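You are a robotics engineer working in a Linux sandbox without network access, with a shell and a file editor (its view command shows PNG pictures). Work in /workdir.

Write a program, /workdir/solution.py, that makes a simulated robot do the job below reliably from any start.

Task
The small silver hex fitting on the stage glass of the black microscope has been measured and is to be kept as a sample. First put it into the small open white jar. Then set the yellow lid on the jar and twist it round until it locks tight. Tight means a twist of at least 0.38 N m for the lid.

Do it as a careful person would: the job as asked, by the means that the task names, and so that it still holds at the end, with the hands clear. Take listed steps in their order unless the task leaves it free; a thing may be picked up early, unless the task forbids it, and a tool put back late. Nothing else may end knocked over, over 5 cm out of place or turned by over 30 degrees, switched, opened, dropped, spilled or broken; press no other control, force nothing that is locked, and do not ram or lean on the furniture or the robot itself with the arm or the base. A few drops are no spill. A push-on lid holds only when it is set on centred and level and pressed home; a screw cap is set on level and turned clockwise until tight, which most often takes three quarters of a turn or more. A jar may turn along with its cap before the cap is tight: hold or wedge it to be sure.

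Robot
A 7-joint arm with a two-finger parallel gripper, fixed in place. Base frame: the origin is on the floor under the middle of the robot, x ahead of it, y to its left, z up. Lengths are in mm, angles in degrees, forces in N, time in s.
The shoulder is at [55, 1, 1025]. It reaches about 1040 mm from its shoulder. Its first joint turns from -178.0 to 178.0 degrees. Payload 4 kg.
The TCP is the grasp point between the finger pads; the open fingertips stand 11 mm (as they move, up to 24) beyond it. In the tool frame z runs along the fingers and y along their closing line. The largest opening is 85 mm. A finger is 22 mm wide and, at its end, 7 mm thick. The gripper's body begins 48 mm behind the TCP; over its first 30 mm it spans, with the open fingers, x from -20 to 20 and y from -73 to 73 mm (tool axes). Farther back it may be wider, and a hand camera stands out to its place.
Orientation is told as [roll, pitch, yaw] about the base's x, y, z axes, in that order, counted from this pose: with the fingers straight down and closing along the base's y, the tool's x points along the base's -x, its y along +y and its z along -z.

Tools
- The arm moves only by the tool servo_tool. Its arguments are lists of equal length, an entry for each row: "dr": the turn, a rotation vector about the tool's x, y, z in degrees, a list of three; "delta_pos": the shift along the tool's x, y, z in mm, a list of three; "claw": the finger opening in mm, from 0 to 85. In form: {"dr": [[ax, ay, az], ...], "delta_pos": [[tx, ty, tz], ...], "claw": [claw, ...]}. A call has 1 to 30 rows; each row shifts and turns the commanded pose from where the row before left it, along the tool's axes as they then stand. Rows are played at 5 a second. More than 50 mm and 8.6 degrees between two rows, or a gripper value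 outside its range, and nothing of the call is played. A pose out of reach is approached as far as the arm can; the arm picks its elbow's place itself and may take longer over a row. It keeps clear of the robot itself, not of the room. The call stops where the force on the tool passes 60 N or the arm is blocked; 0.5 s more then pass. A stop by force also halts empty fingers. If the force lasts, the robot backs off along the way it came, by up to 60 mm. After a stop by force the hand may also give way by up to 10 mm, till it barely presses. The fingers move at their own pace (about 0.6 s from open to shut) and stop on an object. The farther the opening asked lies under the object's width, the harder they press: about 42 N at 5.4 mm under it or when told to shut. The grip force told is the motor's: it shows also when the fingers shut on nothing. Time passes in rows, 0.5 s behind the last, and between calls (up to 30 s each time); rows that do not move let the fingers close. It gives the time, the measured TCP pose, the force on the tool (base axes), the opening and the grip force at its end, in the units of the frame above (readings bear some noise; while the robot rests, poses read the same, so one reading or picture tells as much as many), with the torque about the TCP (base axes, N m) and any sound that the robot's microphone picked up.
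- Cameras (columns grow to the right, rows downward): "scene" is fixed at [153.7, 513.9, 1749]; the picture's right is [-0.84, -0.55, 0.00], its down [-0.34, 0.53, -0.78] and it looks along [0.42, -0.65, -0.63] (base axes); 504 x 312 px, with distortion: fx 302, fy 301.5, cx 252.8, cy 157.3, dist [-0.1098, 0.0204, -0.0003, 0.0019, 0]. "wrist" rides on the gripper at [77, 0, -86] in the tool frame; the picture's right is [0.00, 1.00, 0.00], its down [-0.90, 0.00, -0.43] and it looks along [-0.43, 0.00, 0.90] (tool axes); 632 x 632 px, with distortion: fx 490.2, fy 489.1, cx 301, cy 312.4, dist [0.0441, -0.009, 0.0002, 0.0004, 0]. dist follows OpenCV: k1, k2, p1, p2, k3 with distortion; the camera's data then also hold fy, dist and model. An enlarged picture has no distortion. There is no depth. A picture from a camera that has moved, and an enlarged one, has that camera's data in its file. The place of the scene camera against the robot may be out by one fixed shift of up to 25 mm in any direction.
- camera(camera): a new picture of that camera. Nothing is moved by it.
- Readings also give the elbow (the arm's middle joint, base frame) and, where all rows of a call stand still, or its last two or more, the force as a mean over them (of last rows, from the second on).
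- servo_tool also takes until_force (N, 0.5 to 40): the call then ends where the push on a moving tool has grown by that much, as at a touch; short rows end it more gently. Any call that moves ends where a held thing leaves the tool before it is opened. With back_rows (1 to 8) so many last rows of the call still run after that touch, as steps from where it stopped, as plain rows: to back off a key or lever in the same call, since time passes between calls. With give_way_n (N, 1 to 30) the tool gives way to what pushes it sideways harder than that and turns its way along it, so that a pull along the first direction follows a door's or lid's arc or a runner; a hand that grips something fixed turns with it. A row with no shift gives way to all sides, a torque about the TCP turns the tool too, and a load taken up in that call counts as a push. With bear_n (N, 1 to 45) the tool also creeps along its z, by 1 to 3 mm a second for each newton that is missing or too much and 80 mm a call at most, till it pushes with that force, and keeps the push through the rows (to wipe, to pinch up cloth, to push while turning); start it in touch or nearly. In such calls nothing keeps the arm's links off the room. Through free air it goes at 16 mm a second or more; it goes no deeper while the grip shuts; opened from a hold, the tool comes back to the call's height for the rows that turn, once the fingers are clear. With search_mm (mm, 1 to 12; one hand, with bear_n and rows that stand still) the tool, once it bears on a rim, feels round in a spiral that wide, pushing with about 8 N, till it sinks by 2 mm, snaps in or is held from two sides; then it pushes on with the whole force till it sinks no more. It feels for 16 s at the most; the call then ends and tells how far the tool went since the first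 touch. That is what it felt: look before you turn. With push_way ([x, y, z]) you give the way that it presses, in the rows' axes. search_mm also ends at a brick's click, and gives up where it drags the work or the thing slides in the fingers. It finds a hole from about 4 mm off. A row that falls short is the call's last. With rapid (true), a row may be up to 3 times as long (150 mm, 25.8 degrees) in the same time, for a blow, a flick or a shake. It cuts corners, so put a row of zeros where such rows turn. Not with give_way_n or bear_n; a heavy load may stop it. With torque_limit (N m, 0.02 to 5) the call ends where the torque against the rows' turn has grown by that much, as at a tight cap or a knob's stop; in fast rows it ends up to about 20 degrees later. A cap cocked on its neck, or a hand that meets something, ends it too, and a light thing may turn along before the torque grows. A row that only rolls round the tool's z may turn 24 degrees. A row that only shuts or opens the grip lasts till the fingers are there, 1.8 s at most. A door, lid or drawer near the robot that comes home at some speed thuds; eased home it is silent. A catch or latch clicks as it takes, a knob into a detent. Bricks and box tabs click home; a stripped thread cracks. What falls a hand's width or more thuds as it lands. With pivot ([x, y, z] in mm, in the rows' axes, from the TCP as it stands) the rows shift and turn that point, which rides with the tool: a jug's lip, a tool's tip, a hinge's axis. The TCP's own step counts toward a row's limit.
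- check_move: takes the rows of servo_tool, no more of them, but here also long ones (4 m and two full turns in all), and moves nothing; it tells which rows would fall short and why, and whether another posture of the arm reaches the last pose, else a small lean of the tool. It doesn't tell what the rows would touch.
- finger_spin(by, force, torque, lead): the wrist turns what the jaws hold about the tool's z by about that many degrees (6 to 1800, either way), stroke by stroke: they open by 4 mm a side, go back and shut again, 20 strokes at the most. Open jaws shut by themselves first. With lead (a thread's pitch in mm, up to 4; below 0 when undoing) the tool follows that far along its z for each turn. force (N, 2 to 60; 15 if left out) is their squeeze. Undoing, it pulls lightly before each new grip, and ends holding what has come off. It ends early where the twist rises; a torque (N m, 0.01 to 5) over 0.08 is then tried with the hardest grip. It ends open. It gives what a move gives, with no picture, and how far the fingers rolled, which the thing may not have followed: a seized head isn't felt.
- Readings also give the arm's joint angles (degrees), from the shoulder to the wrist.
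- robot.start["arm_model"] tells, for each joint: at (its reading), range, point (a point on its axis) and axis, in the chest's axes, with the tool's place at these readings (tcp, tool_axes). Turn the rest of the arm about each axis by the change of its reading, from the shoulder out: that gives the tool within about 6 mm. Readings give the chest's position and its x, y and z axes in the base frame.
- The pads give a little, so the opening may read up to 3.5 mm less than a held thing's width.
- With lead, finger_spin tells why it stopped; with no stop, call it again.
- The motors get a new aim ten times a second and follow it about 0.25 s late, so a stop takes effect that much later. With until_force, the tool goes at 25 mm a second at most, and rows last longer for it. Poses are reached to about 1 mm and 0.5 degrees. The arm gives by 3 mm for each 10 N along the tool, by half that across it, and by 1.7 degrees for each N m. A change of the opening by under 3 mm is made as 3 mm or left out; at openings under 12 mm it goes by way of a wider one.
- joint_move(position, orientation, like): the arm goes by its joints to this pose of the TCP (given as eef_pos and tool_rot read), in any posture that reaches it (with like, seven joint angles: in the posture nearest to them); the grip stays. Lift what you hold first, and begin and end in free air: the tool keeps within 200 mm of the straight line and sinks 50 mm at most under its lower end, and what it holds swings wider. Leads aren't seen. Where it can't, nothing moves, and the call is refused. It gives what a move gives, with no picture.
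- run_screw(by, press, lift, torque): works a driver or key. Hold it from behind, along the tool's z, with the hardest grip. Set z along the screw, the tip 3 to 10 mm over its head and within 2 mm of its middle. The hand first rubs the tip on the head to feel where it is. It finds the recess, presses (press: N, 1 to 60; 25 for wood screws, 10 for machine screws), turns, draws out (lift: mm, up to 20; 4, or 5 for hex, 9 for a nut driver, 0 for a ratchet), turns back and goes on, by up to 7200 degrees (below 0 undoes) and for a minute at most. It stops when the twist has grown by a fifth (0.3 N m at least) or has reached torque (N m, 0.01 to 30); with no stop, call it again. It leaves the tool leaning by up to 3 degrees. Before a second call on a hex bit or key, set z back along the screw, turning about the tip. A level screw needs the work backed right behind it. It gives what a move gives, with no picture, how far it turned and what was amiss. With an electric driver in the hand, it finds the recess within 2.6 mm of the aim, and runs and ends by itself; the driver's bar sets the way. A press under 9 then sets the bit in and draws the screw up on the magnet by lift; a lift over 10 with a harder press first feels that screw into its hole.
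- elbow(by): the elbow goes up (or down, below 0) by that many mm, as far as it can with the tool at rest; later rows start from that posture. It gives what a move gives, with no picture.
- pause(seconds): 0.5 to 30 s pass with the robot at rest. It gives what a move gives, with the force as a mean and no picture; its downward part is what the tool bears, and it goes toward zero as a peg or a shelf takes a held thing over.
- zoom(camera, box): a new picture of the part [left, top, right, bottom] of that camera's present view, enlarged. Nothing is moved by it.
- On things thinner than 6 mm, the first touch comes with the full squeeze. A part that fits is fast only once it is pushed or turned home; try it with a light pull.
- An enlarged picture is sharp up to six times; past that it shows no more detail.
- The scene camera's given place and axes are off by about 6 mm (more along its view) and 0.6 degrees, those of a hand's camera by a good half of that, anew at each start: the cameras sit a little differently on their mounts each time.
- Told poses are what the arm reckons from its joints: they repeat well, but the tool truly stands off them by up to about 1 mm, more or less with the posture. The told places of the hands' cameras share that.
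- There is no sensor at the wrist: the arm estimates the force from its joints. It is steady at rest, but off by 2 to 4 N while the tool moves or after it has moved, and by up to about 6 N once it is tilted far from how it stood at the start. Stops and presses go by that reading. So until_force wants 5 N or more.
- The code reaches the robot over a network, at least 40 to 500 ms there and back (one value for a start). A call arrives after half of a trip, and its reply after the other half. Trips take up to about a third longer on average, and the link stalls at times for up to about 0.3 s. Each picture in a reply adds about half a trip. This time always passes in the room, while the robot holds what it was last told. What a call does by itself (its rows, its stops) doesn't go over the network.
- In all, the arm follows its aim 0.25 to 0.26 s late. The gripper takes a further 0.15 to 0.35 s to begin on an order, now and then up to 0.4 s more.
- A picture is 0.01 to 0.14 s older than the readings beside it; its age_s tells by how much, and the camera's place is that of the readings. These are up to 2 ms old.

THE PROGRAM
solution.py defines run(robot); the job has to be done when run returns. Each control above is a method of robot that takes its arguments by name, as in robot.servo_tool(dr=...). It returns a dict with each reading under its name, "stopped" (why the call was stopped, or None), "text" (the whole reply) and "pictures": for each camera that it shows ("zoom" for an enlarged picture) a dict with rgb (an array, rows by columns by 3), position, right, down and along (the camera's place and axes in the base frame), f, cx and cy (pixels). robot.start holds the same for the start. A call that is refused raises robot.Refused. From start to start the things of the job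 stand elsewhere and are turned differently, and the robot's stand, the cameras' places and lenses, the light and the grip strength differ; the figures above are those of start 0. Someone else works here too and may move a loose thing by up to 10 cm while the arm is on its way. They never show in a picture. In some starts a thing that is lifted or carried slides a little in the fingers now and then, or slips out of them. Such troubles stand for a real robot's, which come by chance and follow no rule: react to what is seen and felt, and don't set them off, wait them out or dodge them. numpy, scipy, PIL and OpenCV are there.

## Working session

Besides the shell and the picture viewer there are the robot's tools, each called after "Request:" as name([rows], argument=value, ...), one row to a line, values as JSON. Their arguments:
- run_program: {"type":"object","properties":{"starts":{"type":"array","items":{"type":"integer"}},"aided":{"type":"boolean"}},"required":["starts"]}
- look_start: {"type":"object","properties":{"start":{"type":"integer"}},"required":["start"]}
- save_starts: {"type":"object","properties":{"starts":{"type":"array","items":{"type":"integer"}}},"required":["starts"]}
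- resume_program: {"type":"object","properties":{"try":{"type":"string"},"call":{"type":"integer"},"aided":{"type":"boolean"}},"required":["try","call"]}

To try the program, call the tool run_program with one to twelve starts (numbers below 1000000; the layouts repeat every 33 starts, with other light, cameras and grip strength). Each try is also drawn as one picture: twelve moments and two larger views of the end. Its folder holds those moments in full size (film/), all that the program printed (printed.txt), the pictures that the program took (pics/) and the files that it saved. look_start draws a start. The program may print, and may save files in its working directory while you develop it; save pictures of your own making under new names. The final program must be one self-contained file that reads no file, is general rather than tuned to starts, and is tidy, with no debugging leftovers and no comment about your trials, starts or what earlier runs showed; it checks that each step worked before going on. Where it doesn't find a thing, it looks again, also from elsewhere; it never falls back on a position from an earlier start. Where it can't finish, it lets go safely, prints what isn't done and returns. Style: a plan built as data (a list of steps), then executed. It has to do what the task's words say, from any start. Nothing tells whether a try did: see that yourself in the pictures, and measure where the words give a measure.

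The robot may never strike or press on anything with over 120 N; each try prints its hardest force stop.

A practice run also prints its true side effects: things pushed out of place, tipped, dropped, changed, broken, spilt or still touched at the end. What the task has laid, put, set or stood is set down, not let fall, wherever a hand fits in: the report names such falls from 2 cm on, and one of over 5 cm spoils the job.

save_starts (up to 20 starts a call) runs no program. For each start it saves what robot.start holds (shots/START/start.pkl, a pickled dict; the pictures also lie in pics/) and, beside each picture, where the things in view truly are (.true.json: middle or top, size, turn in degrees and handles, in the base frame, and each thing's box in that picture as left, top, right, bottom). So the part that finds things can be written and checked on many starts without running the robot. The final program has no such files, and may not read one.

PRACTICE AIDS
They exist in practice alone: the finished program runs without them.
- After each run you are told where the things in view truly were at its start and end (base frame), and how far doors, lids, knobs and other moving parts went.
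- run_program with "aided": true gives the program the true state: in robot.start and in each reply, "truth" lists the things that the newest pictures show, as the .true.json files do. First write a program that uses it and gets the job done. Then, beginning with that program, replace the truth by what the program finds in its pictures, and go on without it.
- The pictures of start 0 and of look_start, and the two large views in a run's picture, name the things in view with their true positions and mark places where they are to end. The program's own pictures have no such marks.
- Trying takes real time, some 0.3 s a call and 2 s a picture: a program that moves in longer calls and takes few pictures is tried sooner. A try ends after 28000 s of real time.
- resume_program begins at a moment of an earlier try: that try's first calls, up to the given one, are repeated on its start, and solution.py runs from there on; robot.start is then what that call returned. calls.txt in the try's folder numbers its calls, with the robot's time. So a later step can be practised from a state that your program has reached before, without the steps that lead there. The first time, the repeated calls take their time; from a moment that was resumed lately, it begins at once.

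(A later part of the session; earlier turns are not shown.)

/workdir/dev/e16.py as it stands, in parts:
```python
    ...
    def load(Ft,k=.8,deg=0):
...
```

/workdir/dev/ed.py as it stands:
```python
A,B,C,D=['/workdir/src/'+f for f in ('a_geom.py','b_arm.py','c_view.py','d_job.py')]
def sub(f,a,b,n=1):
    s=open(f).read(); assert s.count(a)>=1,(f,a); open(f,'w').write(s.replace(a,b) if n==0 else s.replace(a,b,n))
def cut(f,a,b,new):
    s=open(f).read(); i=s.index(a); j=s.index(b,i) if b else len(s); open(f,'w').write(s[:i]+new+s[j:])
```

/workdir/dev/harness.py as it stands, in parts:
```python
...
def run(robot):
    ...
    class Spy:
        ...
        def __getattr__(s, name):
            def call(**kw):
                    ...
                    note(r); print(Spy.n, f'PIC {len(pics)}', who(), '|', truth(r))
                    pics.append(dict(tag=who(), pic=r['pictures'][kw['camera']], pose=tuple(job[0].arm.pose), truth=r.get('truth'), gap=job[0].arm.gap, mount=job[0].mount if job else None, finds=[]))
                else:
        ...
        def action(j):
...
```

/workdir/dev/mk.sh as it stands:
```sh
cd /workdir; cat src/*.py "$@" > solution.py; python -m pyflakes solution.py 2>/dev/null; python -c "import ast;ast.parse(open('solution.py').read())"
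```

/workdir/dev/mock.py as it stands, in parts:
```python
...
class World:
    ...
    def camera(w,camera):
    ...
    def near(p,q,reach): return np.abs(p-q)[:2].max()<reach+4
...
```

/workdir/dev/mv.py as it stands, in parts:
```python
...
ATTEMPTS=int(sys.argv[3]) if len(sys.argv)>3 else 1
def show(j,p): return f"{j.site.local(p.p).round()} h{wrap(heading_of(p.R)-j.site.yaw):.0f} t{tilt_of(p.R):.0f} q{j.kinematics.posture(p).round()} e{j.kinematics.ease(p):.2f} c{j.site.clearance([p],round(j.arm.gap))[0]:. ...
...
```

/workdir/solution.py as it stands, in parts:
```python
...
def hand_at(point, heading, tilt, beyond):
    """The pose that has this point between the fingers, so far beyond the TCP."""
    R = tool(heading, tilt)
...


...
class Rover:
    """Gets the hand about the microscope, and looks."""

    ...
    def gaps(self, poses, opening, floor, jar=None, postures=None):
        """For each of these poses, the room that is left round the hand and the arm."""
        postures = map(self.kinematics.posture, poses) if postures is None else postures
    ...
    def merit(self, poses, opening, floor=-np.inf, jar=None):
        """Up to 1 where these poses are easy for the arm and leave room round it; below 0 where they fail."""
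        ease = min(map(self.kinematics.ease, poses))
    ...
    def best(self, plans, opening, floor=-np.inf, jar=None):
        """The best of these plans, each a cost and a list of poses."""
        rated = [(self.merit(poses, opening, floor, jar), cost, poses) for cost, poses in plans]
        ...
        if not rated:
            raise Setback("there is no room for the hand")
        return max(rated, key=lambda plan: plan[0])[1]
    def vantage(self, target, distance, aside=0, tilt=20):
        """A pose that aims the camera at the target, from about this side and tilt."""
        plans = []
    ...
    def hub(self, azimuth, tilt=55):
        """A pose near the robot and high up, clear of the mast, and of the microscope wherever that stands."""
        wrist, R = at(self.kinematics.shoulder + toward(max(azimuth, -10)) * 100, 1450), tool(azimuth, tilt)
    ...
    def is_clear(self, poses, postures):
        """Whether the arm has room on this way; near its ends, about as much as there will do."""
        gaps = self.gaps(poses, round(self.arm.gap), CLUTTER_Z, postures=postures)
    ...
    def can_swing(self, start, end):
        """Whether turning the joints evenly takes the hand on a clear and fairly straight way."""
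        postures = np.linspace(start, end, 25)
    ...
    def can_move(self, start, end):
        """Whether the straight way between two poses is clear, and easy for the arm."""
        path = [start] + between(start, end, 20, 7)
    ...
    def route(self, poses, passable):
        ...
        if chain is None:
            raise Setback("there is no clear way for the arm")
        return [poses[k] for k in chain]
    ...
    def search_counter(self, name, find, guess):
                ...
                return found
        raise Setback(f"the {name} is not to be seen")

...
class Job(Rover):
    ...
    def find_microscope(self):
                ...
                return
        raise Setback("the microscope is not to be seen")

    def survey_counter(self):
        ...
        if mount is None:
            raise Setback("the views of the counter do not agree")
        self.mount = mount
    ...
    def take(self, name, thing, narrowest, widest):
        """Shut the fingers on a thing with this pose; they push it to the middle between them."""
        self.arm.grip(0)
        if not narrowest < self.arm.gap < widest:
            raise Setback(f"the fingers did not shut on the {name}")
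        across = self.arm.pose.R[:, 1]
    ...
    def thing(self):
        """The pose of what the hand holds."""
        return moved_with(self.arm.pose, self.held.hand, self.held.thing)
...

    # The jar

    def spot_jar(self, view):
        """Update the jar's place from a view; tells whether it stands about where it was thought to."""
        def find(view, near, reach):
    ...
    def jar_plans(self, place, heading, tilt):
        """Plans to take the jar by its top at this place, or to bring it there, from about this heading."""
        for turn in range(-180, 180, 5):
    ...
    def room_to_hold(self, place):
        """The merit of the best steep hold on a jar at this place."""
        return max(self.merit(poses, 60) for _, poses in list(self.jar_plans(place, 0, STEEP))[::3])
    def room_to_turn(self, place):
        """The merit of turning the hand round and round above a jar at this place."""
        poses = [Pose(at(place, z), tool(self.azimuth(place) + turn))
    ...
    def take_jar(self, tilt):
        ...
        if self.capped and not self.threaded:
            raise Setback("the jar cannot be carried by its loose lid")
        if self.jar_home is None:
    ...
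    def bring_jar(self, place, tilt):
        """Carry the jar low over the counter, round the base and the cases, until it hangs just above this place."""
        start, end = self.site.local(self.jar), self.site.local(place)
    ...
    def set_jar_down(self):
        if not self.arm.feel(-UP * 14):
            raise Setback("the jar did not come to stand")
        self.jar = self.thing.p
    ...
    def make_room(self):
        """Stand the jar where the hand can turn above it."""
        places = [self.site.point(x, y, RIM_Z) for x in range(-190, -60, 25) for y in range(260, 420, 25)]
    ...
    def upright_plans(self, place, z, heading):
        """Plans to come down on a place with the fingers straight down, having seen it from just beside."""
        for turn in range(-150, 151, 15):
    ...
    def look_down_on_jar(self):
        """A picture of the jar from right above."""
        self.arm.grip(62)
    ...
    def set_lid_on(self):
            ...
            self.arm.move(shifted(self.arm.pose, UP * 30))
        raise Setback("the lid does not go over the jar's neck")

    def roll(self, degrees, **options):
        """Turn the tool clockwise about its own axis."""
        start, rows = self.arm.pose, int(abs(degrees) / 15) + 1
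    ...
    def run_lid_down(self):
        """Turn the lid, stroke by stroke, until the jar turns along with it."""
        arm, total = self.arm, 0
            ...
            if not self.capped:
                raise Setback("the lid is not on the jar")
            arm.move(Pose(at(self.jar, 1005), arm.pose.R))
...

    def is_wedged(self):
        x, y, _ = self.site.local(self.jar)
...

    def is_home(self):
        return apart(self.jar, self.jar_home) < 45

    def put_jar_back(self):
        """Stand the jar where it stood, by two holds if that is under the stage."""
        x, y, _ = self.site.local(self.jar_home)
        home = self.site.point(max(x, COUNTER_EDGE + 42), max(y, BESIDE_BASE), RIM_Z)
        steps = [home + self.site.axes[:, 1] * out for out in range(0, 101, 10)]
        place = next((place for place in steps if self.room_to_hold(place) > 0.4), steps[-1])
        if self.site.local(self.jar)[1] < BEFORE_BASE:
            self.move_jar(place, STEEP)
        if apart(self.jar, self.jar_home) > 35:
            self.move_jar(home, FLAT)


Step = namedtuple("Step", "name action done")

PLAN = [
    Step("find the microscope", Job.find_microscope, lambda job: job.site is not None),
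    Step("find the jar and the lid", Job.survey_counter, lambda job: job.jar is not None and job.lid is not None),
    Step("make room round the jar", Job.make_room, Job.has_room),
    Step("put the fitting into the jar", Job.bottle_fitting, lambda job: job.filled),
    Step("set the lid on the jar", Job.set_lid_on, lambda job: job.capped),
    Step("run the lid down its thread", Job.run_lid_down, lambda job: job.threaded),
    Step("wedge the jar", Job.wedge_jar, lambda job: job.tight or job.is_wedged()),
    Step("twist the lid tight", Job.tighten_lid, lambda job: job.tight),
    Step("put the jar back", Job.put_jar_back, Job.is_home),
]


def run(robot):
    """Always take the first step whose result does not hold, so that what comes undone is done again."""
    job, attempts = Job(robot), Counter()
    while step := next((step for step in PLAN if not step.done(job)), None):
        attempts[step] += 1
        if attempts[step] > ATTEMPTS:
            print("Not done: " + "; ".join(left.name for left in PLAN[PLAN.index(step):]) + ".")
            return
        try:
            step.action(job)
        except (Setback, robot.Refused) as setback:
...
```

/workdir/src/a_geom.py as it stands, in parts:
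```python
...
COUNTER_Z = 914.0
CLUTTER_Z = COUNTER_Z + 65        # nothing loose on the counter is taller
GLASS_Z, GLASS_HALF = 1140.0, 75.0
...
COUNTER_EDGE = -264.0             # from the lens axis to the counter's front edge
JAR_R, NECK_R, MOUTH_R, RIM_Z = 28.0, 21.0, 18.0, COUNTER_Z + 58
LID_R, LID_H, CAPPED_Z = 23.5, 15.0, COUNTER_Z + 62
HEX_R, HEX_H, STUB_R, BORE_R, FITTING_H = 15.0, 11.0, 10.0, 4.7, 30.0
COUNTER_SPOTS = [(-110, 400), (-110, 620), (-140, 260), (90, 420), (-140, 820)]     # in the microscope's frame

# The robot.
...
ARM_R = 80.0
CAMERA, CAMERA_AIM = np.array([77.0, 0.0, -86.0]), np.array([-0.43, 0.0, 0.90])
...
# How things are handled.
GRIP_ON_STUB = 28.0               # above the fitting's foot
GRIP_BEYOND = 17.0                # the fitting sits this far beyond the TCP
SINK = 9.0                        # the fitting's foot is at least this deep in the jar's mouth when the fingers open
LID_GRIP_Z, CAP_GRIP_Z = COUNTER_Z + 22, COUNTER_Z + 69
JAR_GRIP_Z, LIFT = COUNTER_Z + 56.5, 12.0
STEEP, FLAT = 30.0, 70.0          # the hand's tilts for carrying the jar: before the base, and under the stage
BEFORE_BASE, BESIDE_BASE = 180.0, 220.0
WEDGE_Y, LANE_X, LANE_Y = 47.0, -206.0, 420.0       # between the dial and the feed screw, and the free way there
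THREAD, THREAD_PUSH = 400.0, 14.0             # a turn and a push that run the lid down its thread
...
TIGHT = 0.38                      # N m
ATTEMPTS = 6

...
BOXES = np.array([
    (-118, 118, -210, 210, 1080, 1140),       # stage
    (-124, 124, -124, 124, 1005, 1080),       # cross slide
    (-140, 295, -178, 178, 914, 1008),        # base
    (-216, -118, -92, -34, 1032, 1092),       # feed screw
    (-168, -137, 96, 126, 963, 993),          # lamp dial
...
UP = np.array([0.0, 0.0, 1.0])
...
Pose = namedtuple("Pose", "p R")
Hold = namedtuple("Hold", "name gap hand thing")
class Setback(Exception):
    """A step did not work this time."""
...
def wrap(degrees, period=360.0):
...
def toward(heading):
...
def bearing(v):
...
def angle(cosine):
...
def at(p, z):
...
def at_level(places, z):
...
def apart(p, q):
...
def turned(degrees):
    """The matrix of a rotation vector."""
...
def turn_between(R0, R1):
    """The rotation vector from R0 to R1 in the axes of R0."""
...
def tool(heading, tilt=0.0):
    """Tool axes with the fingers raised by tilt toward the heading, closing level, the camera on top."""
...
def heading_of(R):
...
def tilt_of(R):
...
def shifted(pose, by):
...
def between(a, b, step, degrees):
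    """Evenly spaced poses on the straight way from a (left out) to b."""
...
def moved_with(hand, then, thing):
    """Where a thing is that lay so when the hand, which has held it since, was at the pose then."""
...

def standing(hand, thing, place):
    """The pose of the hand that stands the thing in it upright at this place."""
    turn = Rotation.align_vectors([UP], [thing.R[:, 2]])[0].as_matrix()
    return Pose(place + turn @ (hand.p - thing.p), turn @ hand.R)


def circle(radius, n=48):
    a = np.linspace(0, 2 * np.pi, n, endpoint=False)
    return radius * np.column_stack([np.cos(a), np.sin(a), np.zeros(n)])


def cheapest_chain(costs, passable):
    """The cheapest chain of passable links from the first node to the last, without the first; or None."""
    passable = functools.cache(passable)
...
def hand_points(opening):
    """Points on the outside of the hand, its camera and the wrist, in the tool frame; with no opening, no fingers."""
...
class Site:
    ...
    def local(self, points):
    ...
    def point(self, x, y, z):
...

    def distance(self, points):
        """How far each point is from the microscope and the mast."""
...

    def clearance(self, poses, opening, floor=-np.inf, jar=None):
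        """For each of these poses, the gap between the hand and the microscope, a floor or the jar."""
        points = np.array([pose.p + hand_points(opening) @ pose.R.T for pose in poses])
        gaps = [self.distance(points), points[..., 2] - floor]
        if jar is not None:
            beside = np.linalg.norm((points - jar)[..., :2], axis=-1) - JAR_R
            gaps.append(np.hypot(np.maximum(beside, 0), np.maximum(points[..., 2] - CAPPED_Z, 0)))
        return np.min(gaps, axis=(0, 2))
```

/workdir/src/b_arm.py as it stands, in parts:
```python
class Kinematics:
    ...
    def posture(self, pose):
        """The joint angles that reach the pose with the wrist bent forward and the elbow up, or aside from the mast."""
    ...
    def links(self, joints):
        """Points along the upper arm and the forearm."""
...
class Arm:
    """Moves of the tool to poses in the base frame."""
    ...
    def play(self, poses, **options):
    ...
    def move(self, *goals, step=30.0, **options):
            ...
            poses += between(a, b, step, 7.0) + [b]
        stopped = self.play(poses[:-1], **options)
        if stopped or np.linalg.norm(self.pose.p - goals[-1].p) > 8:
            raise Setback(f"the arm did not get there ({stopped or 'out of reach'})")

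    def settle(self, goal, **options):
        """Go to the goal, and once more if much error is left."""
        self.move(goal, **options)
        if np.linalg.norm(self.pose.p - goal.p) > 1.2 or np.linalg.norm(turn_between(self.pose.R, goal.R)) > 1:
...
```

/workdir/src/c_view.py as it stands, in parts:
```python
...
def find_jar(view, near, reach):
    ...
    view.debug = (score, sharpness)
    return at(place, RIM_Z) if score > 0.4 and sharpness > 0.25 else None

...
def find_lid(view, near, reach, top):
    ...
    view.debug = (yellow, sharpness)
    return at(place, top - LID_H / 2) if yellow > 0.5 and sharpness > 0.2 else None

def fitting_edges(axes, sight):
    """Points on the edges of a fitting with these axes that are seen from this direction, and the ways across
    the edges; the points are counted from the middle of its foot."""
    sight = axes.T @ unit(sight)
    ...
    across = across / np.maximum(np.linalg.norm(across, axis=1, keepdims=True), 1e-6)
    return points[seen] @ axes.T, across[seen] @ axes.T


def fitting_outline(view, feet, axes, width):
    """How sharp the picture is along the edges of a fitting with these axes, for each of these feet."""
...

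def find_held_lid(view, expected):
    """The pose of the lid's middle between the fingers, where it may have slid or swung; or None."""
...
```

View /workdir/pics/m.png

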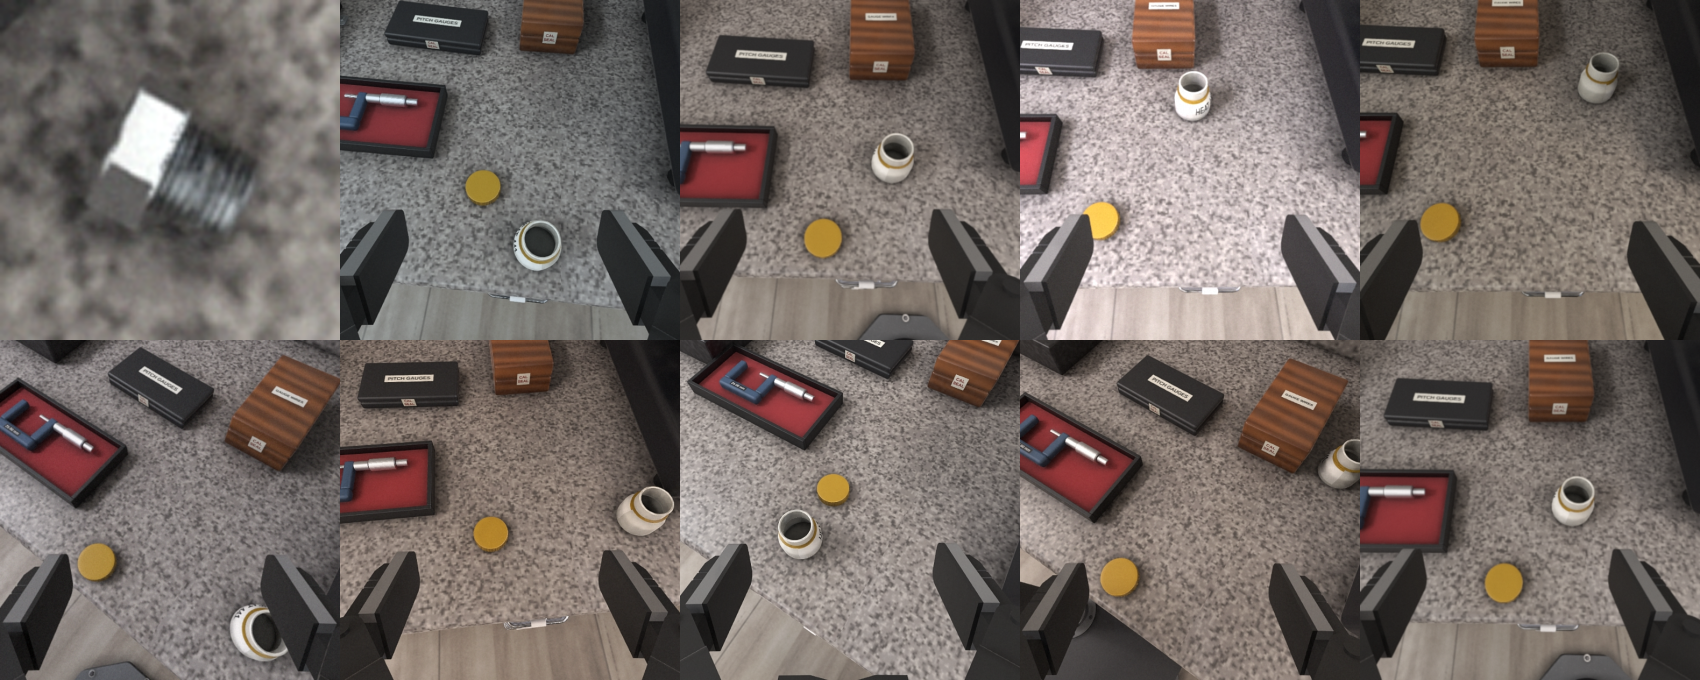

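```bash
cd /workdir; cp -r src dev/src_v4; cat > /tmp/e.py <<'E'
exec(open('dev/ed.py').read())
# ---- geometry
sub(A,'''COUNTER_SPOTS = [(-110, 400), (-110, 620), (-140, 260), (90, 420), (-140, 820)]     # in the microscope's frame
''','''RESTS = {0: FITTING_H / 2, 99: 12.2, 180: FITTING_H / 2}      # how the fitting can rest: tilt, height of its middle
COUNTER_SPOTS = [(-110, 400), (-110, 620), (-140, 260), (90, 420), (-140, 820)]     # in the microscope's frame
LANDING_SPOTS = [(-110, 300), (-200, 80), (-110, 480), (60, 290), (-200, -130)]     # likewise
''')
cut(A,'GRIP_ON_STUB = 28.0','LID_GRIP_Z','''FITTING_GRIP = 13.0               # from the fitting's middle to where it is taken
''')
sub(A,'ATTEMPTS = 6','ATTEMPTS = 8')
cut(A,'def standing(','def circle(','''def standing(hand, thing, place):
    """The pose of the hand that stands the thing in it at this place: upright, or on its head if it is so now."""
    turn = Rotation.align_vectors([UP if thing.R[2, 2] > -0.7 else -UP], [thing.R[:, 2]])[0].as_matrix()
    return Pose(place + turn @ (hand.p - thing.p), turn @ hand.R)


def spun(pose, place, degrees):
    """The pose, turned about the vertical through this place."""
    turn = turned(UP * degrees)
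    return Pose(place + turn @ (pose.p - place), turn @ pose.R)


''')
sub(A,'def clearance(self, poses, opening, floor=-np.inf, jar=None):','def clearance(self, poses, opening, floor=-np.inf, things=()):')
sub(A,'the microscope, a floor or the jar."""','the microscope, a floor or loose things."""')
cut(A,'        if jar is not None:\n            beside','        return np.min(gaps, axis=(0, 2))','''        for thing in things:
            beside = np.linalg.norm((points - thing)[..., :2], axis=-1) - JAR_R
            gaps.append(np.hypot(np.maximum(beside, 0), np.maximum(points[..., 2] - thing[2] - 6, 0)))
''')
sub(A,'''    def distance(self, points):''','''    def below(self, point):
        """The place on the stage or the counter under a point."""
        x, y, z = self.local(point)
        return at(point, GLASS_Z if abs(x) < BOXES[0, 1] and abs(y) < BOXES[0, 3] and z >= GLASS_Z else COUNTER_Z)

    def distance(self, points):''')
# ---- arm
cut(B,'        stopped = self.play(poses[:-1], **options)','    def settle(','''        stopped = self.play(poses[:-1], **options)
        if not stopped and np.linalg.norm(self.pose.p - goals[-1].p) > 6:
            stopped = self.play(between(self.pose, goals[-1], step, 7.0), **options)
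        if stopped or np.linalg.norm(self.pose.p - goals[-1].p) > 8:
            raise Setback(f"the arm did not get there ({stopped or 'out of reach'})")

''')
# ---- view
sub(C,'score > 0.4 and sharpness > 0.25','score > 0.4 and sharpness > 0.42')
sub(C,'yellow > 0.5 and sharpness > 0.2','yellow > 0.5 and sharpness > 0.3')
sub(C,'the points are counted from the middle of its foot.','the points are counted from its middle.')
sub(C,'return points[seen] @ axes.T, across[seen] @ axes.T','return (points[seen] - UP * FITTING_H / 2) @ axes.T, across[seen] @ axes.T')
cut(C,'def fitting_outline(','def find_held_lid(','''def fit_fitting(view, tilt, heading, near, reach, step, width, refinements=0):
    """How sharp the picture is along the edges of a fitting that rests so near this place, and its best pose."""
    axes, z = turned(UP * heading) @ turned((0, tilt, 0)) @ turned(UP * 30), near[2] + RESTS[tilt]
    points, across = fitting_edges(axes, view.position - at(near, z))

    def outline(places):
        middles = at_level(places, z)[:, None]
        one, other = (view.sample(view.light, middles + points + d * across) for d in (-width, width))
        return average(np.minimum(abs(one - other), 0.4), 0.4)

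    place, score = search(outline, near[:2], (reach, reach), (step, step), refinements)
    return score, Pose(at(place, z), axes)


def find_fitting(view, near, reach):
    """The pose of the fitting's middle, as it stands or lies on the level of near; or None."""
    ways = [(tilt, heading) for tilt in RESTS for heading in range(0, 360 if tilt % 180 else 60, 15)]
    rough = [(*fit_fitting(view, *way, near, reach, 2.0, 1.4), *way) for way in ways]
    fine = [fit_fitting(view, tilt, heading + turn, at(pose.p, near[2]), 2.4, 0.8, 0.7, 1)
            for _, pose, tilt, heading in sorted(rough, key=lambda fit: -fit[0])[:6] for turn in (-6, -2, 2, 6)]
    score, pose = max(fine, key=lambda fit: fit[0])
    view.debug = (score, angle(pose.R[2, 2]))
    return pose if score > 0.15 else None


''')
E
python /tmp/e.py
cat > src/d_job.py <<'E'


def hand_at(point, heading, tilt, beyond=14.0):
    """The pose that has this point between the fingers, so far beyond the TCP."""
    R = tool(heading, tilt)
    return Pose(point - beyond * R[:, 2], R)


def drawn_back(pose, back, up=0.0):
    return shifted(pose, UP * up - toward(heading_of(pose.R)) * back)


def withdrawn(pose, back, up=0.0):
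    return shifted(pose, UP * up - pose.R[:, 2] * back)


def lowest(pose):
    """The height of the hand's lowest point when it holds the fitting."""
    return (pose.p + hand_points(20) @ pose.R.T)[:, 2].min()


def is_lying(fitting):
    return abs(fitting.R[2, 2]) < 0.7


class Rover:
    """Gets the hand about the microscope, and looks."""

    def __init__(self, robot):
        self.robot, self.arm = robot, Arm(robot)
        self.kinematics = self.arm.kinematics
        self.site, self.held, self.mount = None, None, np.zeros(6)

    def look(self):
        self.arm.rest()
        return View(self.robot.camera(camera="wrist")["pictures"]["wrist"], self.arm.pose, self.arm.gap, self.mount)

    def azimuth(self, point):
        return bearing(point - self.kinematics.shoulder)

    def gaps(self, poses, opening, floor, things=(), postures=None):
        """For each of these poses, the room that is left round the hand and the arm."""
        postures = map(self.kinematics.posture, poses) if postures is None else postures
        arm = self.site.distance(np.array([self.kinematics.links(joints) for joints in postures])).min(1) - ARM_R
        return np.minimum(self.site.clearance(poses, opening, floor, things), arm)

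    def merit(self, poses, opening, floor=-np.inf, things=()):
        """Up to 1 where these poses are easy for the arm and leave room round it; below 0 where they fail."""
        ease = min(map(self.kinematics.ease, poses))
        return ease if ease < 0 else min(ease, (self.gaps(poses, opening, floor, things).min() - 3) / 17)

    def best(self, plans, opening, floor=-np.inf, things=()):
        """The best of these plans, each a cost and a list of poses."""
        rated = [(self.merit(poses, opening, floor, things), cost, poses) for cost, poses in plans]
        rated = [(merit - cost, poses) for merit, cost, poses in rated if merit > 0]
        if not rated:
            raise Setback("there is no room for the hand")
        return max(rated, key=lambda plan: plan[0])[1]

    def vantage(self, target, distance, aside, tilt):
        """A pose that aims the camera at the target, from about this side and tilt."""
        plans = []
        for turn, lean in itertools.product(range(-60, 61, 15), range(-20, 41, 10)):
            R = tool(self.azimuth(target) + aside + turn, tilt + lean)
            pose = Pose(target - R @ (CAMERA + distance * CAMERA_AIM), R)
            plans.append((0.004 * abs(turn) + 0.012 * abs(lean), [pose]))
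        return self.best(plans, 85, CLUTTER_Z + 15)[0]

    def hub(self, azimuth, tilt):
        """A pose near the robot and high up, clear of the mast, and of the microscope wherever that stands."""
        wrist, R = at(self.kinematics.shoulder + toward(max(azimuth, -10)) * 100, 1450), tool(azimuth, tilt)
        return Pose(wrist + self.kinematics.hand_length * R[:, 2], R)

    def is_clear(self, poses, postures):
        """Whether the arm has room on this way; near its ends, about as much as there will do."""
        gaps = self.gaps(poses, round(self.arm.gap), CLUTTER_Z, postures=postures)
        gone = np.linspace(0, np.linalg.norm(poses[-1].p - poses[0].p), len(poses))
        return np.all(gaps > np.minimum(25, np.minimum(gaps[0] + 0.08 * gone, gaps[-1] + 0.08 * gone[::-1]) - 3))

    def can_swing(self, start, end):
        """Whether turning the joints evenly takes the hand on a clear and fairly straight way."""
        postures = np.linspace(start, end, 25)
        path = [self.kinematics.pose(joints) for joints in postures]
        points = np.array([pose.p for pose in path])
        line = np.linspace(points[0], points[-1], 50)
        stray = np.linalg.norm(points[:, None] - line, axis=-1).min(1).max()
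        return stray < 150 and points[:, 2].min() > line[:, 2].min() - 30 and self.is_clear(path, postures)

    def can_move(self, start, end):
        """Whether the straight way between two poses is clear, and easy for the arm."""
        path = [start] + between(start, end, 20, 7)
        postures = np.array([self.kinematics.posture(pose) for pose in path])
        return (min(map(self.kinematics.ease, path[1:])) > 0 and abs(np.diff(postures[:, 3:], axis=0)).max() < 25
                and self.is_clear(path, postures))

    def waypoints(self, goal, tilts, places):
        """The present pose, poses in free air with these tilts at these places, and the goal."""
        ends = self.arm.pose, goal
        poses = [withdrawn(end, back, up) for end in ends for back, up in ((0, 70), (0, 200), (70, 0), (140, 50))]
        for place in itertools.starmap(self.site.point, itertools.product(*places)):
            poses += [Pose(place, tool(self.azimuth(place) + turn, tilt))
                      for tilt in tilts for turn in (-90, -45, 0, 60)]
        return [ends[0], *(pose for pose in poses if self.merit([pose], 85, CLUTTER_Z) > 0.15), goal]

    def route(self, poses, passable):
        """The cheapest way by some of these poses from the first to the last; a load is kept from the counter's edge."""
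        joints = np.array([self.arm.joints] + [self.kinematics.posture(pose) for pose in poses[1:]])
        points = np.array([pose.p for pose in poses])
        costs = 40 + abs(joints[:, None] - joints).max(-1) + 0.3 * np.linalg.norm(points[:, None] - points, axis=-1)
        if self.held:
            costs += 3 * np.maximum(0, COUNTER_EDGE + 150 - self.site.local(points)[:, 0])
        chain = cheapest_chain(costs, lambda a, b: passable(poses[a], poses[b], joints[a], joints[b]))
        if chain is None:
            raise Setback("there is no clear way for the arm")
        return [poses[k] for k in chain]

    def go(self, goal):
        """Bring the hand round the microscope to a pose in free air: by the joints, or straight if it is loaded."""
        if self.held:
            poses = self.waypoints(goal, (tilt_of(goal.R), 25), ((-220, -110, -30), (-40, 140, 310), (1070, 1205)))
            self.arm.move(*self.route(poses, lambda start, end, *_: self.can_move(start, end)))
        else:
            poses = self.waypoints(goal, (10, 50), ((-340, -170, 0), (-40, 160, 340), (1070, 1240)))
            for pose in self.route(poses, lambda _, __, start, end: self.can_swing(start, end)):
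                self.arm.swing(pose)

    def seek(self, name, find, targets):
        """Look for a thing round one target after the other, and then round each from other sides."""
        if not self.held:
            self.arm.grip(85)
        for aside, target in itertools.product((-25, 35, -80), targets):
            tilt = tilt_of(self.arm.pose.R) if self.held else 65 if target[2] >= GLASS_Z else 15
            try:
                self.go(self.vantage(target, 270, aside, tilt))
            except Setback:
                if self.held:
                    raise
                continue
            found = find(self.look(), target, 220)
            if found is not None:
                return found
        raise Setback(f"the {name} is not to be seen")


def find_loose_lid(view, near, reach):
    return find_lid(view, near, reach, COUNTER_Z + LID_H)


def find_capped_jar(view, near, reach):
    lid = find_lid(view, near, reach, CAPPED_Z)
    return None if lid is None else at(lid, RIM_Z)


class Job(Rover):
    """The steps of the job, and what is known of the things: None for one that has to be looked for."""

    def __init__(self, robot):
        super().__init__(robot)
        self.jar = self.lid = self.fitting = self.home = None
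        self.last_seen = {}
        self.calibrated = self.filled = self.capped = self.threaded = self.tight = False

    # The workplace

    def find_microscope(self):
        self.arm.move(Pose(at(self.arm.pose.p, max(self.arm.pose.p[2], 1200)), self.arm.pose.R))
        shoulder = self.kinematics.shoulder
        for azimuth in (-15, -55, 25, 65, -95, -35, 5, 45):
            self.arm.swing(self.hub(azimuth, 65))
            first = find_glass(self.look(), shoulder)
            if not first:
                continue
            dip = np.degrees(np.arctan2(1410 - GLASS_Z, apart(first.origin, shoulder) - 330))
            self.arm.swing(self.hub(self.azimuth(first.origin), np.clip(108 - dip, 50, 75)))
            second = find_glass(self.look(), shoulder)
            if second and apart(first.origin, second.origin) < 60:
                self.site = second
                return
        raise Setback("the microscope is not to be seen")

    def survey_counter(self):
        """Calibrate the wrist camera on the counter's grain, and note the jar and the lid if they show."""
        centre, views = self.site.point(*COUNTER_SPOTS[0], COUNTER_Z), []
        for distance, aside, tilt in ((390, 0, 50), (300, -60, 35), (260, 0, 0), (300, 60, 15), (300, -110, 10)):
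            with contextlib.suppress(Setback):
                self.go(self.vantage(centre, distance, aside, tilt))
                views.append(self.look())
        mount = mount_error(views, centre)
        if mount is None:
            raise Setback("the views of the counter do not agree")
        self.mount, self.calibrated = mount, True
        for view in reversed(views):
            self.lid = find_loose_lid(view, centre, 280) if self.lid is None else self.lid
            self.jar = find_jar(view, centre, 280) if self.jar is None else self.jar

    def lose(self, name, place):
        """Note that a thing has to be looked for, first round this place."""
        self.last_seen[name] = self.site.below(place)
        setattr(self, name, None)

    def places_to_look(self, name, spots):
        first = [self.last_seen[name]] if name in self.last_seen else []
        return first + [self.site.point(x, y, COUNTER_Z) for x, y in spots]

    def others(self, name):
        """Where the other loose things are."""
        things = {"jar": self.jar, "lid": None if self.capped else self.lid,
                  "fitting": None if self.filled or self.fitting is None else self.fitting.p}
        return [place for other, place in things.items() if other != name and place is not None]

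    # Holding things

    def take(self, name, thing, narrowest, widest):
        """Shut the fingers on a thing with this pose; they push it to the middle between them."""
        opening = self.arm.claw
        self.arm.grip(0)
        if not narrowest < self.arm.gap < widest:
            self.arm.grip(opening)
            self.lose(name, thing.p)
            raise Setback(f"the fingers did not shut on the {name}")
        across = self.arm.pose.R[:, 1]
        centred = shifted(thing, across * (across @ (self.arm.pose.p - thing.p)))
        self.held = Hold(name, self.arm.gap, self.arm.pose, centred)

    def hold(self, thing):
        self.held = self.held._replace(hand=self.arm.pose, thing=thing)

    def holds(self, name):
        return self.held is not None and self.held.name == name

    @property
    def thing(self):
        """The pose of what the hand holds."""
        return moved_with(self.arm.pose, self.held.hand, self.held.thing)

    def check_hold(self):
        if self.arm.gap < self.held.gap - 6:
            raise Setback(f"the {self.held.name} has slipped from the fingers")

    def release(self):
        self.arm.unload()
        self.arm.grip(min(85, self.held.gap + 15))
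        self.held = None

    def put_aside(self):
        """Set what the hand holds down on a bare part of the counter, turned so that it can be taken again."""
        name, thing, arm = self.held.name, self.thing, self.arm
        spots = [self.site.point(x, y, COUNTER_Z + 30) for x in range(-170, -40, 30) for y in range(290, 440, 35)]
        spot = max(spots, key=lambda spot: min(130, *(apart(spot, other) for other in self.others(name)))
                   - 0.05 * apart(spot, thing.p))
        plans = []
        for turn in range(-180, 180, 20):
            down, laid = (spun(shifted(pose, spot - thing.p), spot, turn) for pose in (arm.pose, thing))
            again = next(self.fitting_plans(laid))[1] if is_lying(laid) else []
            plans.append((0.002 * abs(turn), [shifted(down, UP * 70), down, *again]))
        above, down, *_ = self.best(plans, 62, things=self.others(name))
        self.go(above)
        arm.move(down)
        self.let_go()

    def let_go(self):
        """Lower what the hand holds until it rests, open the fingers and draw them clear."""
        self.arm.feel(-UP * (self.thing.p[2] - self.site.below(self.thing.p)[2]))
        self.lose(self.held.name, self.thing.p)
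        self.release()
        self.back_off()

    def back_off(self):
        arm = self.arm
        if self.site and self.gaps([arm.pose], round(arm.gap), CLUTTER_Z)[0] < 15:
            away = shifted(arm.pose, UP * 30) if self.held else withdrawn(arm.pose, 50, 10)
            arm.play(between(arm.pose, away, 10, 7), until_force=15)

    def recover(self):
        """After a setback: ease the hand, note what it has lost, and get it clear."""
        self.arm.unload()
        self.arm.play([self.arm.pose] * 5)
        if self.held and self.arm.gap < self.held.gap - 6:
            if self.jar is not None:
                self.lose("jar", self.jar)
            self.lose(self.held.name, self.thing.p)
            self.held = None
        if self.holds("jar"):
            self.let_go()
        self.back_off()

    # The jar

    def jar_in(self, view, near, reach):
        """The jar's place in a view, or None; notes whether the lid is on it."""
        for capped in (self.capped, not self.capped) if self.filled and not self.held else (self.capped,):
            found = (find_capped_jar if capped else find_jar)(view, near, reach)
            if found is not None:
                if self.capped and not capped:
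                    self.lose("lid", found)
                self.capped, self.threaded, self.tight = capped, self.threaded and capped, self.tight and capped
                return found
        return None

    def locate_jar(self):
        self.jar = self.seek("jar", self.jar_in, self.places_to_look("jar", COUNTER_SPOTS))

    def spot_jar(self, view):
        """Update the jar's place from a near view; it is a setback if it is not about where it was."""
        found = self.jar_in(view, self.jar, 20)
        if found is None or apart(found, self.jar) > 15:
            self.lose("jar", self.jar)
            raise Setback("the jar is not where it was")
        self.jar = found

    def jar_plans(self, place, heading, tilt):
        """Plans to take the jar by its top at this place, or to bring it there, from about this heading."""
        for turn in range(-180, 180, 5):
            pose = hand_at(at(place, JAR_GRIP_Z), self.site.yaw + turn, tilt)
            cost = 0.004 * abs(wrap(self.site.yaw + turn - heading))
            yield cost, [withdrawn(pose, 60, 50), withdrawn(pose, 60), shifted(pose, UP * LIFT), pose]

    def room_to_hold(self, place):
        """The merit of the best steep hold on a jar at this place."""
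        return max(self.merit(poses, 60) for _, poses in list(self.jar_plans(place, 0, STEEP))[::3])

    def room_to_turn(self, place):
        """The merit of turning the hand round and round above a jar at this place."""
        poses = [Pose(at(place, z), tool(self.azimuth(place) + turn))
                 for turn in range(0, 360, 30) for z in (982, 1030)]
        return min(self.merit(poses[:2], 62), (self.site.clearance(poses, 62).min() - 3) / 17)

    def take_jar(self, tilt):
        heading = self.site.yaw - (60 if tilt == FLAT else 0)
        above, behind, _, grasp = self.best(self.jar_plans(self.jar, heading, tilt), 60)
        self.arm.grip(60)
        self.go(above)
        self.spot_jar(self.look())
        self.arm.move(behind, until_force=10)
        self.spot_jar(self.look())
        if self.capped and not self.threaded:
            raise Setback("the jar cannot be carried by its loose lid")
        if self.home is None:
            x, y, _ = self.site.local(self.jar)
            self.home = self.site.point(max(x, COUNTER_EDGE + 42), max(y, BESIDE_BASE), RIM_Z)
        self.arm.settle(hand_at(at(self.jar, JAR_GRIP_Z), heading_of(grasp.R), tilt), until_force=10)
        self.take("jar", Pose(at(self.jar, JAR_GRIP_Z), np.eye(3)), 38, 50)

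    def bring_jar(self, place, tilt):
        """Carry the jar low over the counter, round the base and the cases, until it hangs just above this place."""
        start, end = self.site.local(self.jar), self.site.local(place)
        way = [(start[0], min(start[1], LANE_Y)), (end[0], min(end[1], LANE_Y))]
        if min(start[1], end[1]) < BEFORE_BASE:
            way[1:1] = [(LANE_X, y) for _, y in way]
        poses = [shifted(self.arm.pose, UP * LIFT)]
        for spot in [self.site.point(x, y, 0) for x, y in way] + [place]:
            poses.append(self.best(self.jar_plans(spot, heading_of(poses[-1].R), tilt), 60)[2])
        self.arm.move(*poses, shifted(poses[-1], UP * (4 - LIFT)), step=20)

    def set_jar_down(self):
        if not self.arm.feel(-UP * 14):
            raise Setback("the jar did not come to stand")
        self.jar = at(self.thing.p, RIM_Z)
        self.release()
        self.arm.move(withdrawn(self.arm.pose, 60))
        self.spot_jar(self.look())
        self.arm.move(shifted(self.arm.pose, UP * 50))

    def move_jar(self, place, tilt):
        self.take_jar(tilt)
        self.bring_jar(place, tilt)
        self.set_jar_down()

    def has_room(self):
        if self.threaded:
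            return self.tight or self.site.local(self.jar)[1] < BEFORE_BASE or self.room_to_hold(self.jar) > 0.2
        return self.holds("jar") or self.room_to_turn(self.jar) > 0.2

    def make_room(self):
        """Stand the jar where the hand can turn above it."""
        if self.held:
            self.put_aside()
            return
        places = [self.site.point(x, y, RIM_Z) for x in range(-190, -60, 25) for y in range(260, 420, 25)]
        others = [other for other in self.others("jar") if other[2] < CLUTTER_Z]

        def worth(place):
            free = min([200] + [apart(point, other) for point in np.linspace(self.jar, place, 12) for other in others])
            return min(self.room_to_turn(place), (free - 55) / 60) - 0.001 * apart(place, self.jar)

        self.move_jar(max(places, key=worth), STEEP if self.site.local(self.jar)[1] < BEFORE_BASE else FLAT)

    def upright_plans(self, place, z, heading):
        """Plans to come down on a place with the fingers straight down, having seen it from just beside."""
        for turn in range(-150, 151, 15):
            pose = Pose(at(place, z), tool(self.azimuth(place) + turn))
            cost = 0.002 * abs(wrap(heading_of(pose.R) - heading))
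            yield cost, [Pose(at(drawn_back(pose, 45).p, 1030), pose.R), Pose(at(place, 1010), pose.R), pose]

    def look_down_on_jar(self):
        """A picture of the jar from right above."""
        self.arm.grip(62)
        self.go(self.best(self.upright_plans(self.jar, CAP_GRIP_Z, self.azimuth(self.jar)), 62)[0])
        view = self.look()
        self.spot_jar(view)
        return view

    # The fitting

    def fitting_in(self, view, near, reach):
        """The fitting's pose in a view of the stage or the counter, or None."""
        if near[2] >= GLASS_Z:
            site = find_glass(view, self.kinematics.shoulder)
            if site and apart(site.origin, self.site.origin) < 30 and abs(wrap(site.yaw - self.site.yaw)) < 10:
                self.site = site
        return pick_out_fitting(view, near, reach, self.site, self.others("fitting"))

    def locate_fitting(self):
        places = self.places_to_look("fitting", LANDING_SPOTS)
        gone = "fitting" in self.last_seen
        self.filled = gone and jar_is_filled(self.look_down_on_jar(), self.jar)
        if not self.filled:
            places.insert(int(gone), at(self.site.origin, GLASS_Z))
            self.fitting = self.seek("fitting", self.fitting_in, places)

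    def grasp_plan(self, point, heading, tilt, beyond=15.0):
        """The poses for taking the fitting at this point: looking from just behind, lifting, and holding."""
        grasp = hand_at(point, heading, tilt, beyond)
        grasp = shifted(grasp, UP * max(0, self.site.below(point)[2] + 1.5 - lowest(grasp)))
        return [withdrawn(grasp, 55), shifted(grasp, UP * 5), grasp]

    def fitting_plans(self, fitting):
        """Plans to take the fitting by one end, so that the other can be lowered into the jar."""
        if is_lying(fitting):
            axis = fitting.R[:, 2]
            for tilt in (-30, -35, -25, -40, -45):
                yield 0.01 * abs(tilt + 30), self.grasp_plan(fitting.p + axis * FITTING_GRIP, bearing(axis), tilt)
            return
        for aside, tilt in itertools.product(range(-130, 91, 10), range(45, 76, 5)):
            cost = 0.002 * abs(aside + 50) + 0.2 * (aside > 0) + 0.01 * abs(tilt - 62)
            yield cost, self.grasp_plan(fitting.p + UP * FITTING_GRIP, self.azimuth(fitting.p) + aside, tilt)

    def shifting_plans(self, fitting):
        """Plans to take the fitting anyhow by its middle."""
        for turn, tilt, beyond in itertools.product(range(0, 360, 15), range(0, 76, 15), (14, 21)):
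            cost = 0.01 * abs(wrap(turn, 90)) + 0.003 * abs(tilt - 30) + 0.02 * beyond
            yield cost, self.grasp_plan(fitting.p, bearing(fitting.R[:, 2] + fitting.R[:, 0] / 99) + turn, tilt, beyond)

    def grasp_fitting(self, plans, opening):
        behind, _, grasp = self.best(plans(self.fitting), opening, things=self.others("fitting"))
        self.arm.grip(opening)
        self.go(behind)
        seen = find_fitting(self.look(), self.site.below(self.fitting.p), 10)
        if seen is None or seen.R[:, 2] @ self.fitting.R[:, 2] < 0.9:
            self.lose("fitting", self.fitting.p)
            self.fitting = seen
            raise Setback("the fitting is not as it was")
        grasp = min((poses[-1] for _, poses in plans(seen)),
                    key=lambda pose: np.linalg.norm(pose.p - grasp.p) + np.linalg.norm(turn_between(pose.R, grasp.R)))
        self.arm.move(withdrawn(grasp, 30), until_force=8)
        self.arm.settle(grasp, until_force=8)
        self.take("fitting", seen, 17, 36)
        self.see_fitting(self.site.below(seen.p))
        self.arm.move(shifted(self.arm.pose, UP * 5), withdrawn(self.arm.pose, 50, 5))

    def see_fitting(self, place):
        """Note just how the fitting sits between the fingers, while it rests near this place."""
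        seen = find_fitting(self.look(), place, 4)
        if seen is not None and seen.R[:, 2] @ self.thing.R[:, 2] > 0.9:
            self.hold(seen)

    def can_take_fitting(self):
        return any(self.merit(poses, 38, things=self.others("fitting")) > 0.05
                   for _, poses in self.fitting_plans(self.fitting))

    def shift_fitting(self):
        self.grasp_fitting(self.shifting_plans, 50)
        self.put_aside()

    def take_fitting(self):
        self.grasp_fitting(self.fitting_plans, 38)

    def mouth_plans(self):
        """Plans to bring the held fitting to the jar's mouth, having seen it from behind."""
        for turn in range(-180, 180, 10):
            mouth = spun(standing(self.arm.pose, self.thing, self.jar), self.jar, turn)
            sight = drawn_back(mouth, 90, 40)
            overhang = max(0, COUNTER_EDGE + 70 - self.site.local(sight.p)[0])
            yield 0.003 * abs(turn) + 0.01 * overhang, [sight, mouth]

    def bottle_fitting(self):
        """Lower the fitting into the mouth as far as the fingers can follow, and let it go."""
        arm = self.arm
        self.go(self.best(self.mouth_plans(), 22)[0])
        self.spot_jar(self.look())
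        arm.settle(standing(arm.pose, self.thing, self.jar + UP * (FITTING_H / 2 + 16)))
        if not jar_shows(self.look(), self.jar):
            raise Setback("the jar is not under the fitting")
        touched = arm.feel(UP * (RIM_Z + 2 - lowest(arm.pose)))
        self.check_hold()
        if touched:
            self.see_fitting(at(self.thing.p, RIM_Z))
            raise Setback("the fitting met the jar's rim")
        self.lose("fitting", self.thing.p)
        arm.grip(self.held.gap + 12)
        self.held = None
        arm.move(shifted(arm.pose, UP * 70), step=10)
        self.filled = jar_is_filled(self.look_down_on_jar(), self.jar)

    # The lid

    def locate_lid(self):
        self.lid = self.seek("lid", find_loose_lid, self.places_to_look("lid", COUNTER_SPOTS))

    def take_lid(self):
        plans = self.upright_plans(self.lid, LID_GRIP_Z, self.azimuth(self.lid))
        sight, above, grasp = self.best(plans, 62, things=self.others("lid"))
        self.arm.grip(62)
        self.go(sight)
        seen = find_loose_lid(self.look(), self.lid, 20)
        if seen is None or apart(seen, self.lid) > 15:
            self.lose("lid", self.lid)
            raise Setback("the lid is not where it was")
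        self.arm.move(Pose(at(seen, 975), grasp.R))
        self.arm.settle(Pose(at(seen, LID_GRIP_Z), grasp.R), until_force=8)
        self.take("lid", Pose(seen, np.eye(3)), 43, 50)
        self.arm.move(Pose(at(seen, above.p[2]), grasp.R))

    def see_lid(self, view):
        self.check_hold()
        self.hold(find_held_lid(view, self.thing) or self.thing)

    def set_lid_on(self):
        arm = self.arm
        self.go(self.best(self.upright_plans(self.jar, 985, heading_of(arm.pose.R)), 48)[0])
        view = self.look()
        self.see_lid(view)
        self.spot_jar(view)
        arm.move(standing(arm.pose, self.thing, self.jar + UP * (LID_H / 2 + 12)))
        self.see_lid(self.look())
        arm.settle(standing(arm.pose, self.thing, self.jar + UP * (LID_H / 2 + 3)))
        touched = arm.feel(-UP * 20)
        if touched and self.thing.p[2] > RIM_Z + 2:
            arm.play([arm.pose] * 3, bear_n=10, search_mm=3)
        self.check_hold()
        if not touched or self.thing.p[2] > RIM_Z + 2:
            raise Setback("the lid does not go over the jar's neck")
        self.capped, self.held = True, self.held._replace(name="jar")

    def roll(self, degrees, **options):
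        """Turn the tool clockwise about its own axis."""
        start, rows = self.arm.pose, int(abs(degrees) / 15) + 1
        return self.arm.play([Pose(start.p, start.R @ turned(UP * degrees * k / rows)) for k in range(1, rows + 1)],
                             **options)

    def run_lid_down(self):
        """Turn the lid, stroke by stroke, until the jar turns along with it."""
        arm, total = self.arm, 0
        if not self.held:
            self.look_down_on_jar()
            if not self.capped:
                raise Setback("the lid is not on the jar")
            arm.move(Pose(at(self.jar, 1005), arm.pose.R))
        while total < THREAD:
            if not self.held:
                self.roll(-np.clip(THREAD - total - 150 - arm.joints[6], 0, 160 - arm.joints[6]))
                arm.settle(Pose(at(self.jar, CAP_GRIP_Z), tool(heading_of(arm.pose.R))), until_force=8)
                self.take("jar", Pose(self.jar, np.eye(3)), 43, 50)
            stroke = min(arm.joints[6] + 160, THREAD - total)
            self.roll(stroke, bear_n=THREAD_PUSH)
            total += stroke
            self.jar = at(arm.pose.p, RIM_Z)
            self.release()
        self.threaded = True
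        arm.move(shifted(arm.pose, UP * 70))

E
python - <<'E'
s=open('/workdir/dev/src_v4/d_job.py').read()
t=s[s.index('    def is_wedged(self):'):s.index('    def is_home(self):')]
t+='''    def is_home(self):
        return apart(self.jar, self.home) < 25

    def put_jar_back(self):
        """Stand the jar where it stood, by two holds if that is under the stage."""
        if self.site.local(self.jar)[1] < BEFORE_BASE:
            steps = [self.home + self.site.axes[:, 1] * out for out in range(0, 101, 10)]
            self.move_jar(next((place for place in steps if self.room_to_hold(place) > 0.4), steps[-1]), STEEP)
        if not self.is_home():
            self.move_jar(self.home, FLAT)


Step = namedtuple("Step", "name action done")

PLAN = [
    Step("find the microscope", Job.find_microscope, lambda job: job.site is not None),
    Step("survey the counter", Job.survey_counter, lambda job: job.calibrated),
    Step("find the jar", Job.locate_jar, lambda job: job.jar is not None),
    Step("find the lid", Job.locate_lid, lambda job: job.capped or job.lid is not None),
    Step("make room round the jar", Job.make_room, Job.has_room),
    Step("find the fitting", Job.locate_fitting, lambda job: job.filled or job.fitting is not None),
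    Step("shift the fitting to where it can be taken", Job.shift_fitting,
         lambda job: job.filled or job.holds("fitting") or job.can_take_fitting()),
    Step("take the fitting", Job.take_fitting, lambda job: job.filled or job.holds("fitting")),
    Step("put the fitting into the jar", Job.bottle_fitting, lambda job: job.filled),
    Step("take the lid", Job.take_lid, lambda job: job.capped or job.holds("lid")),
    Step("set the lid on the jar", Job.set_lid_on, lambda job: job.capped),
    Step("run the lid down its thread", Job.run_lid_down, lambda job: job.threaded),
    Step("wedge the jar", Job.wedge_jar, lambda job: job.tight or job.is_wedged()),
    Step("twist the lid tight", Job.tighten_lid, lambda job: job.tight),
    Step("put the jar back", Job.put_jar_back, Job.is_home),
]


def run(robot):
    """Always take the first step whose result does not hold, so that what comes undone is done again."""
    job, attempts = Job(robot), Counter()
    while step := next((step for step in PLAN if not step.done(job)), None):
        attempts[step] += 1
        if attempts[step] > ATTEMPTS:
            job.give_up()
            print("Not done: " + "; ".join(left.name for left in PLAN[PLAN.index(step):]) + ".")
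            return
        try:
            step.action(job)
        except (Setback, robot.Refused) as setback:
            print(f"{step.name}: {setback}")
            job.recover()
    print("The fitting is in the jar and the lid is tight.")
'''
open('/workdir/src/d_job.py','a').write(t)
exec(open('/workdir/dev/ed.py').read())
sub(D,'''    # The jar

''','''    def give_up(self):
        """Leave nothing in the hand."""
        if self.held:
            with contextlib.suppress(Setback, self.robot.Refused):
                self.put_aside()
        if self.held:
            self.let_go()

    # The jar

''')
sub(C,'def find_held_lid(','''def pick_out_fitting(view, near, reach, site, things):
    return find_fitting(view, near, 90)


def find_held_lid(''')
E
sh dev/mk.sh dev/harness.py; cat dev/mv.py | head -30; python - <<'E'
import pickle
L=pickle.load(open('/workdir/dev/layouts.pkl','rb')); S=pickle.load(open('/workdir/dev/sites2.pkl','rb'))
print(L[22],L[12],L[2],S[2],S[22])
E
```

```text
import sys; sys.argv=[sys.argv[0]]+sys.argv[1:]
exec(open('/workdir/dev/mock.py').read().split("if __name__")[0])
ATTEMPTS=int(sys.argv[3]) if len(sys.argv)>3 else 1
def show(j,p): return f"{j.site.local(p.p).round()} h{wrap(heading_of(p.R)-j.site.yaw):.0f} t{tilt_of(p.R):.0f} q{j.kinematics.posture(p).round()} e{j.kinematics.ease(p):.2f} c{j.site.clearance([p],round(j.arm.gap))[0]:.0f}"
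r0=Rover.route
def route(j,poses,passable):
    try: r=r0(j,poses,passable)
    except Setback:
        print('NO ROUTE',j.robot.where(),len(poses),'\n from',show(j,poses[0]),'\n to',show(j,poses[-1]),file=sys.stderr)
        if 'e' in sys.argv:
            for p in poses[1:-1]:
                q=j.kinematics.posture
                a,b=passable(poses[0],p,j.arm.joints,q(p)),passable(p,poses[-1],q(p),q(poses[-1]))
                if b: print(a,b,show(j,p),file=sys.stderr)
        raise
    if 'v' in sys.argv: print(j.robot.where(),*[show(j,p) for p in r],sep='\n   ',file=sys.stderr)
    return r
Rover.route=route
b0=Rover.best
def best(j,plans,opening,floor=-np.inf,jar=None):
    plans=list(plans)
    try: return b0(j,plans,opening,floor,jar)
    except Setback:
        R=sorted(((min(min(map(j.kinematics.ease,P)),(j.site.clearance(P,opening,floor,jar).min()-3)/17),i) for i,(c,P) in enumerate(plans)),reverse=True)[:2]
        print('NO ROOM',j.robot.where(),file=sys.stderr)
        for m,i in R: print(' merit',round(m,2),*[show(j,p) for p in plans[i][1]],sep='\n   ',file=sys.stderr)
        raise
Rover.best=best
print(one((int(sys.argv[1]),int(sys.argv[2])))[1])
{'jar': array([214., 570., 943.]), 'fit': array([ 507.,  450., 1155.]), 'lid': array([-26.13156285, 287.81954577, 921.        ])} {'jar': array([504., 276., 943.]), 'fit': array([ 705.,   17., 1155.]), 'lid': array([500., 470., 921.])} {'jar': array([ 424., -482.,  943.]), 'fit': array([ 328., -718., 1155.]), 'lid': array([ 500.74545429, -235.70072213,  921.        ])} (array([ 302.75555556, -716.53333333,    0.        ]), -45) (array([453.86843715, 487.81954577,   0.        ]), 90)
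```

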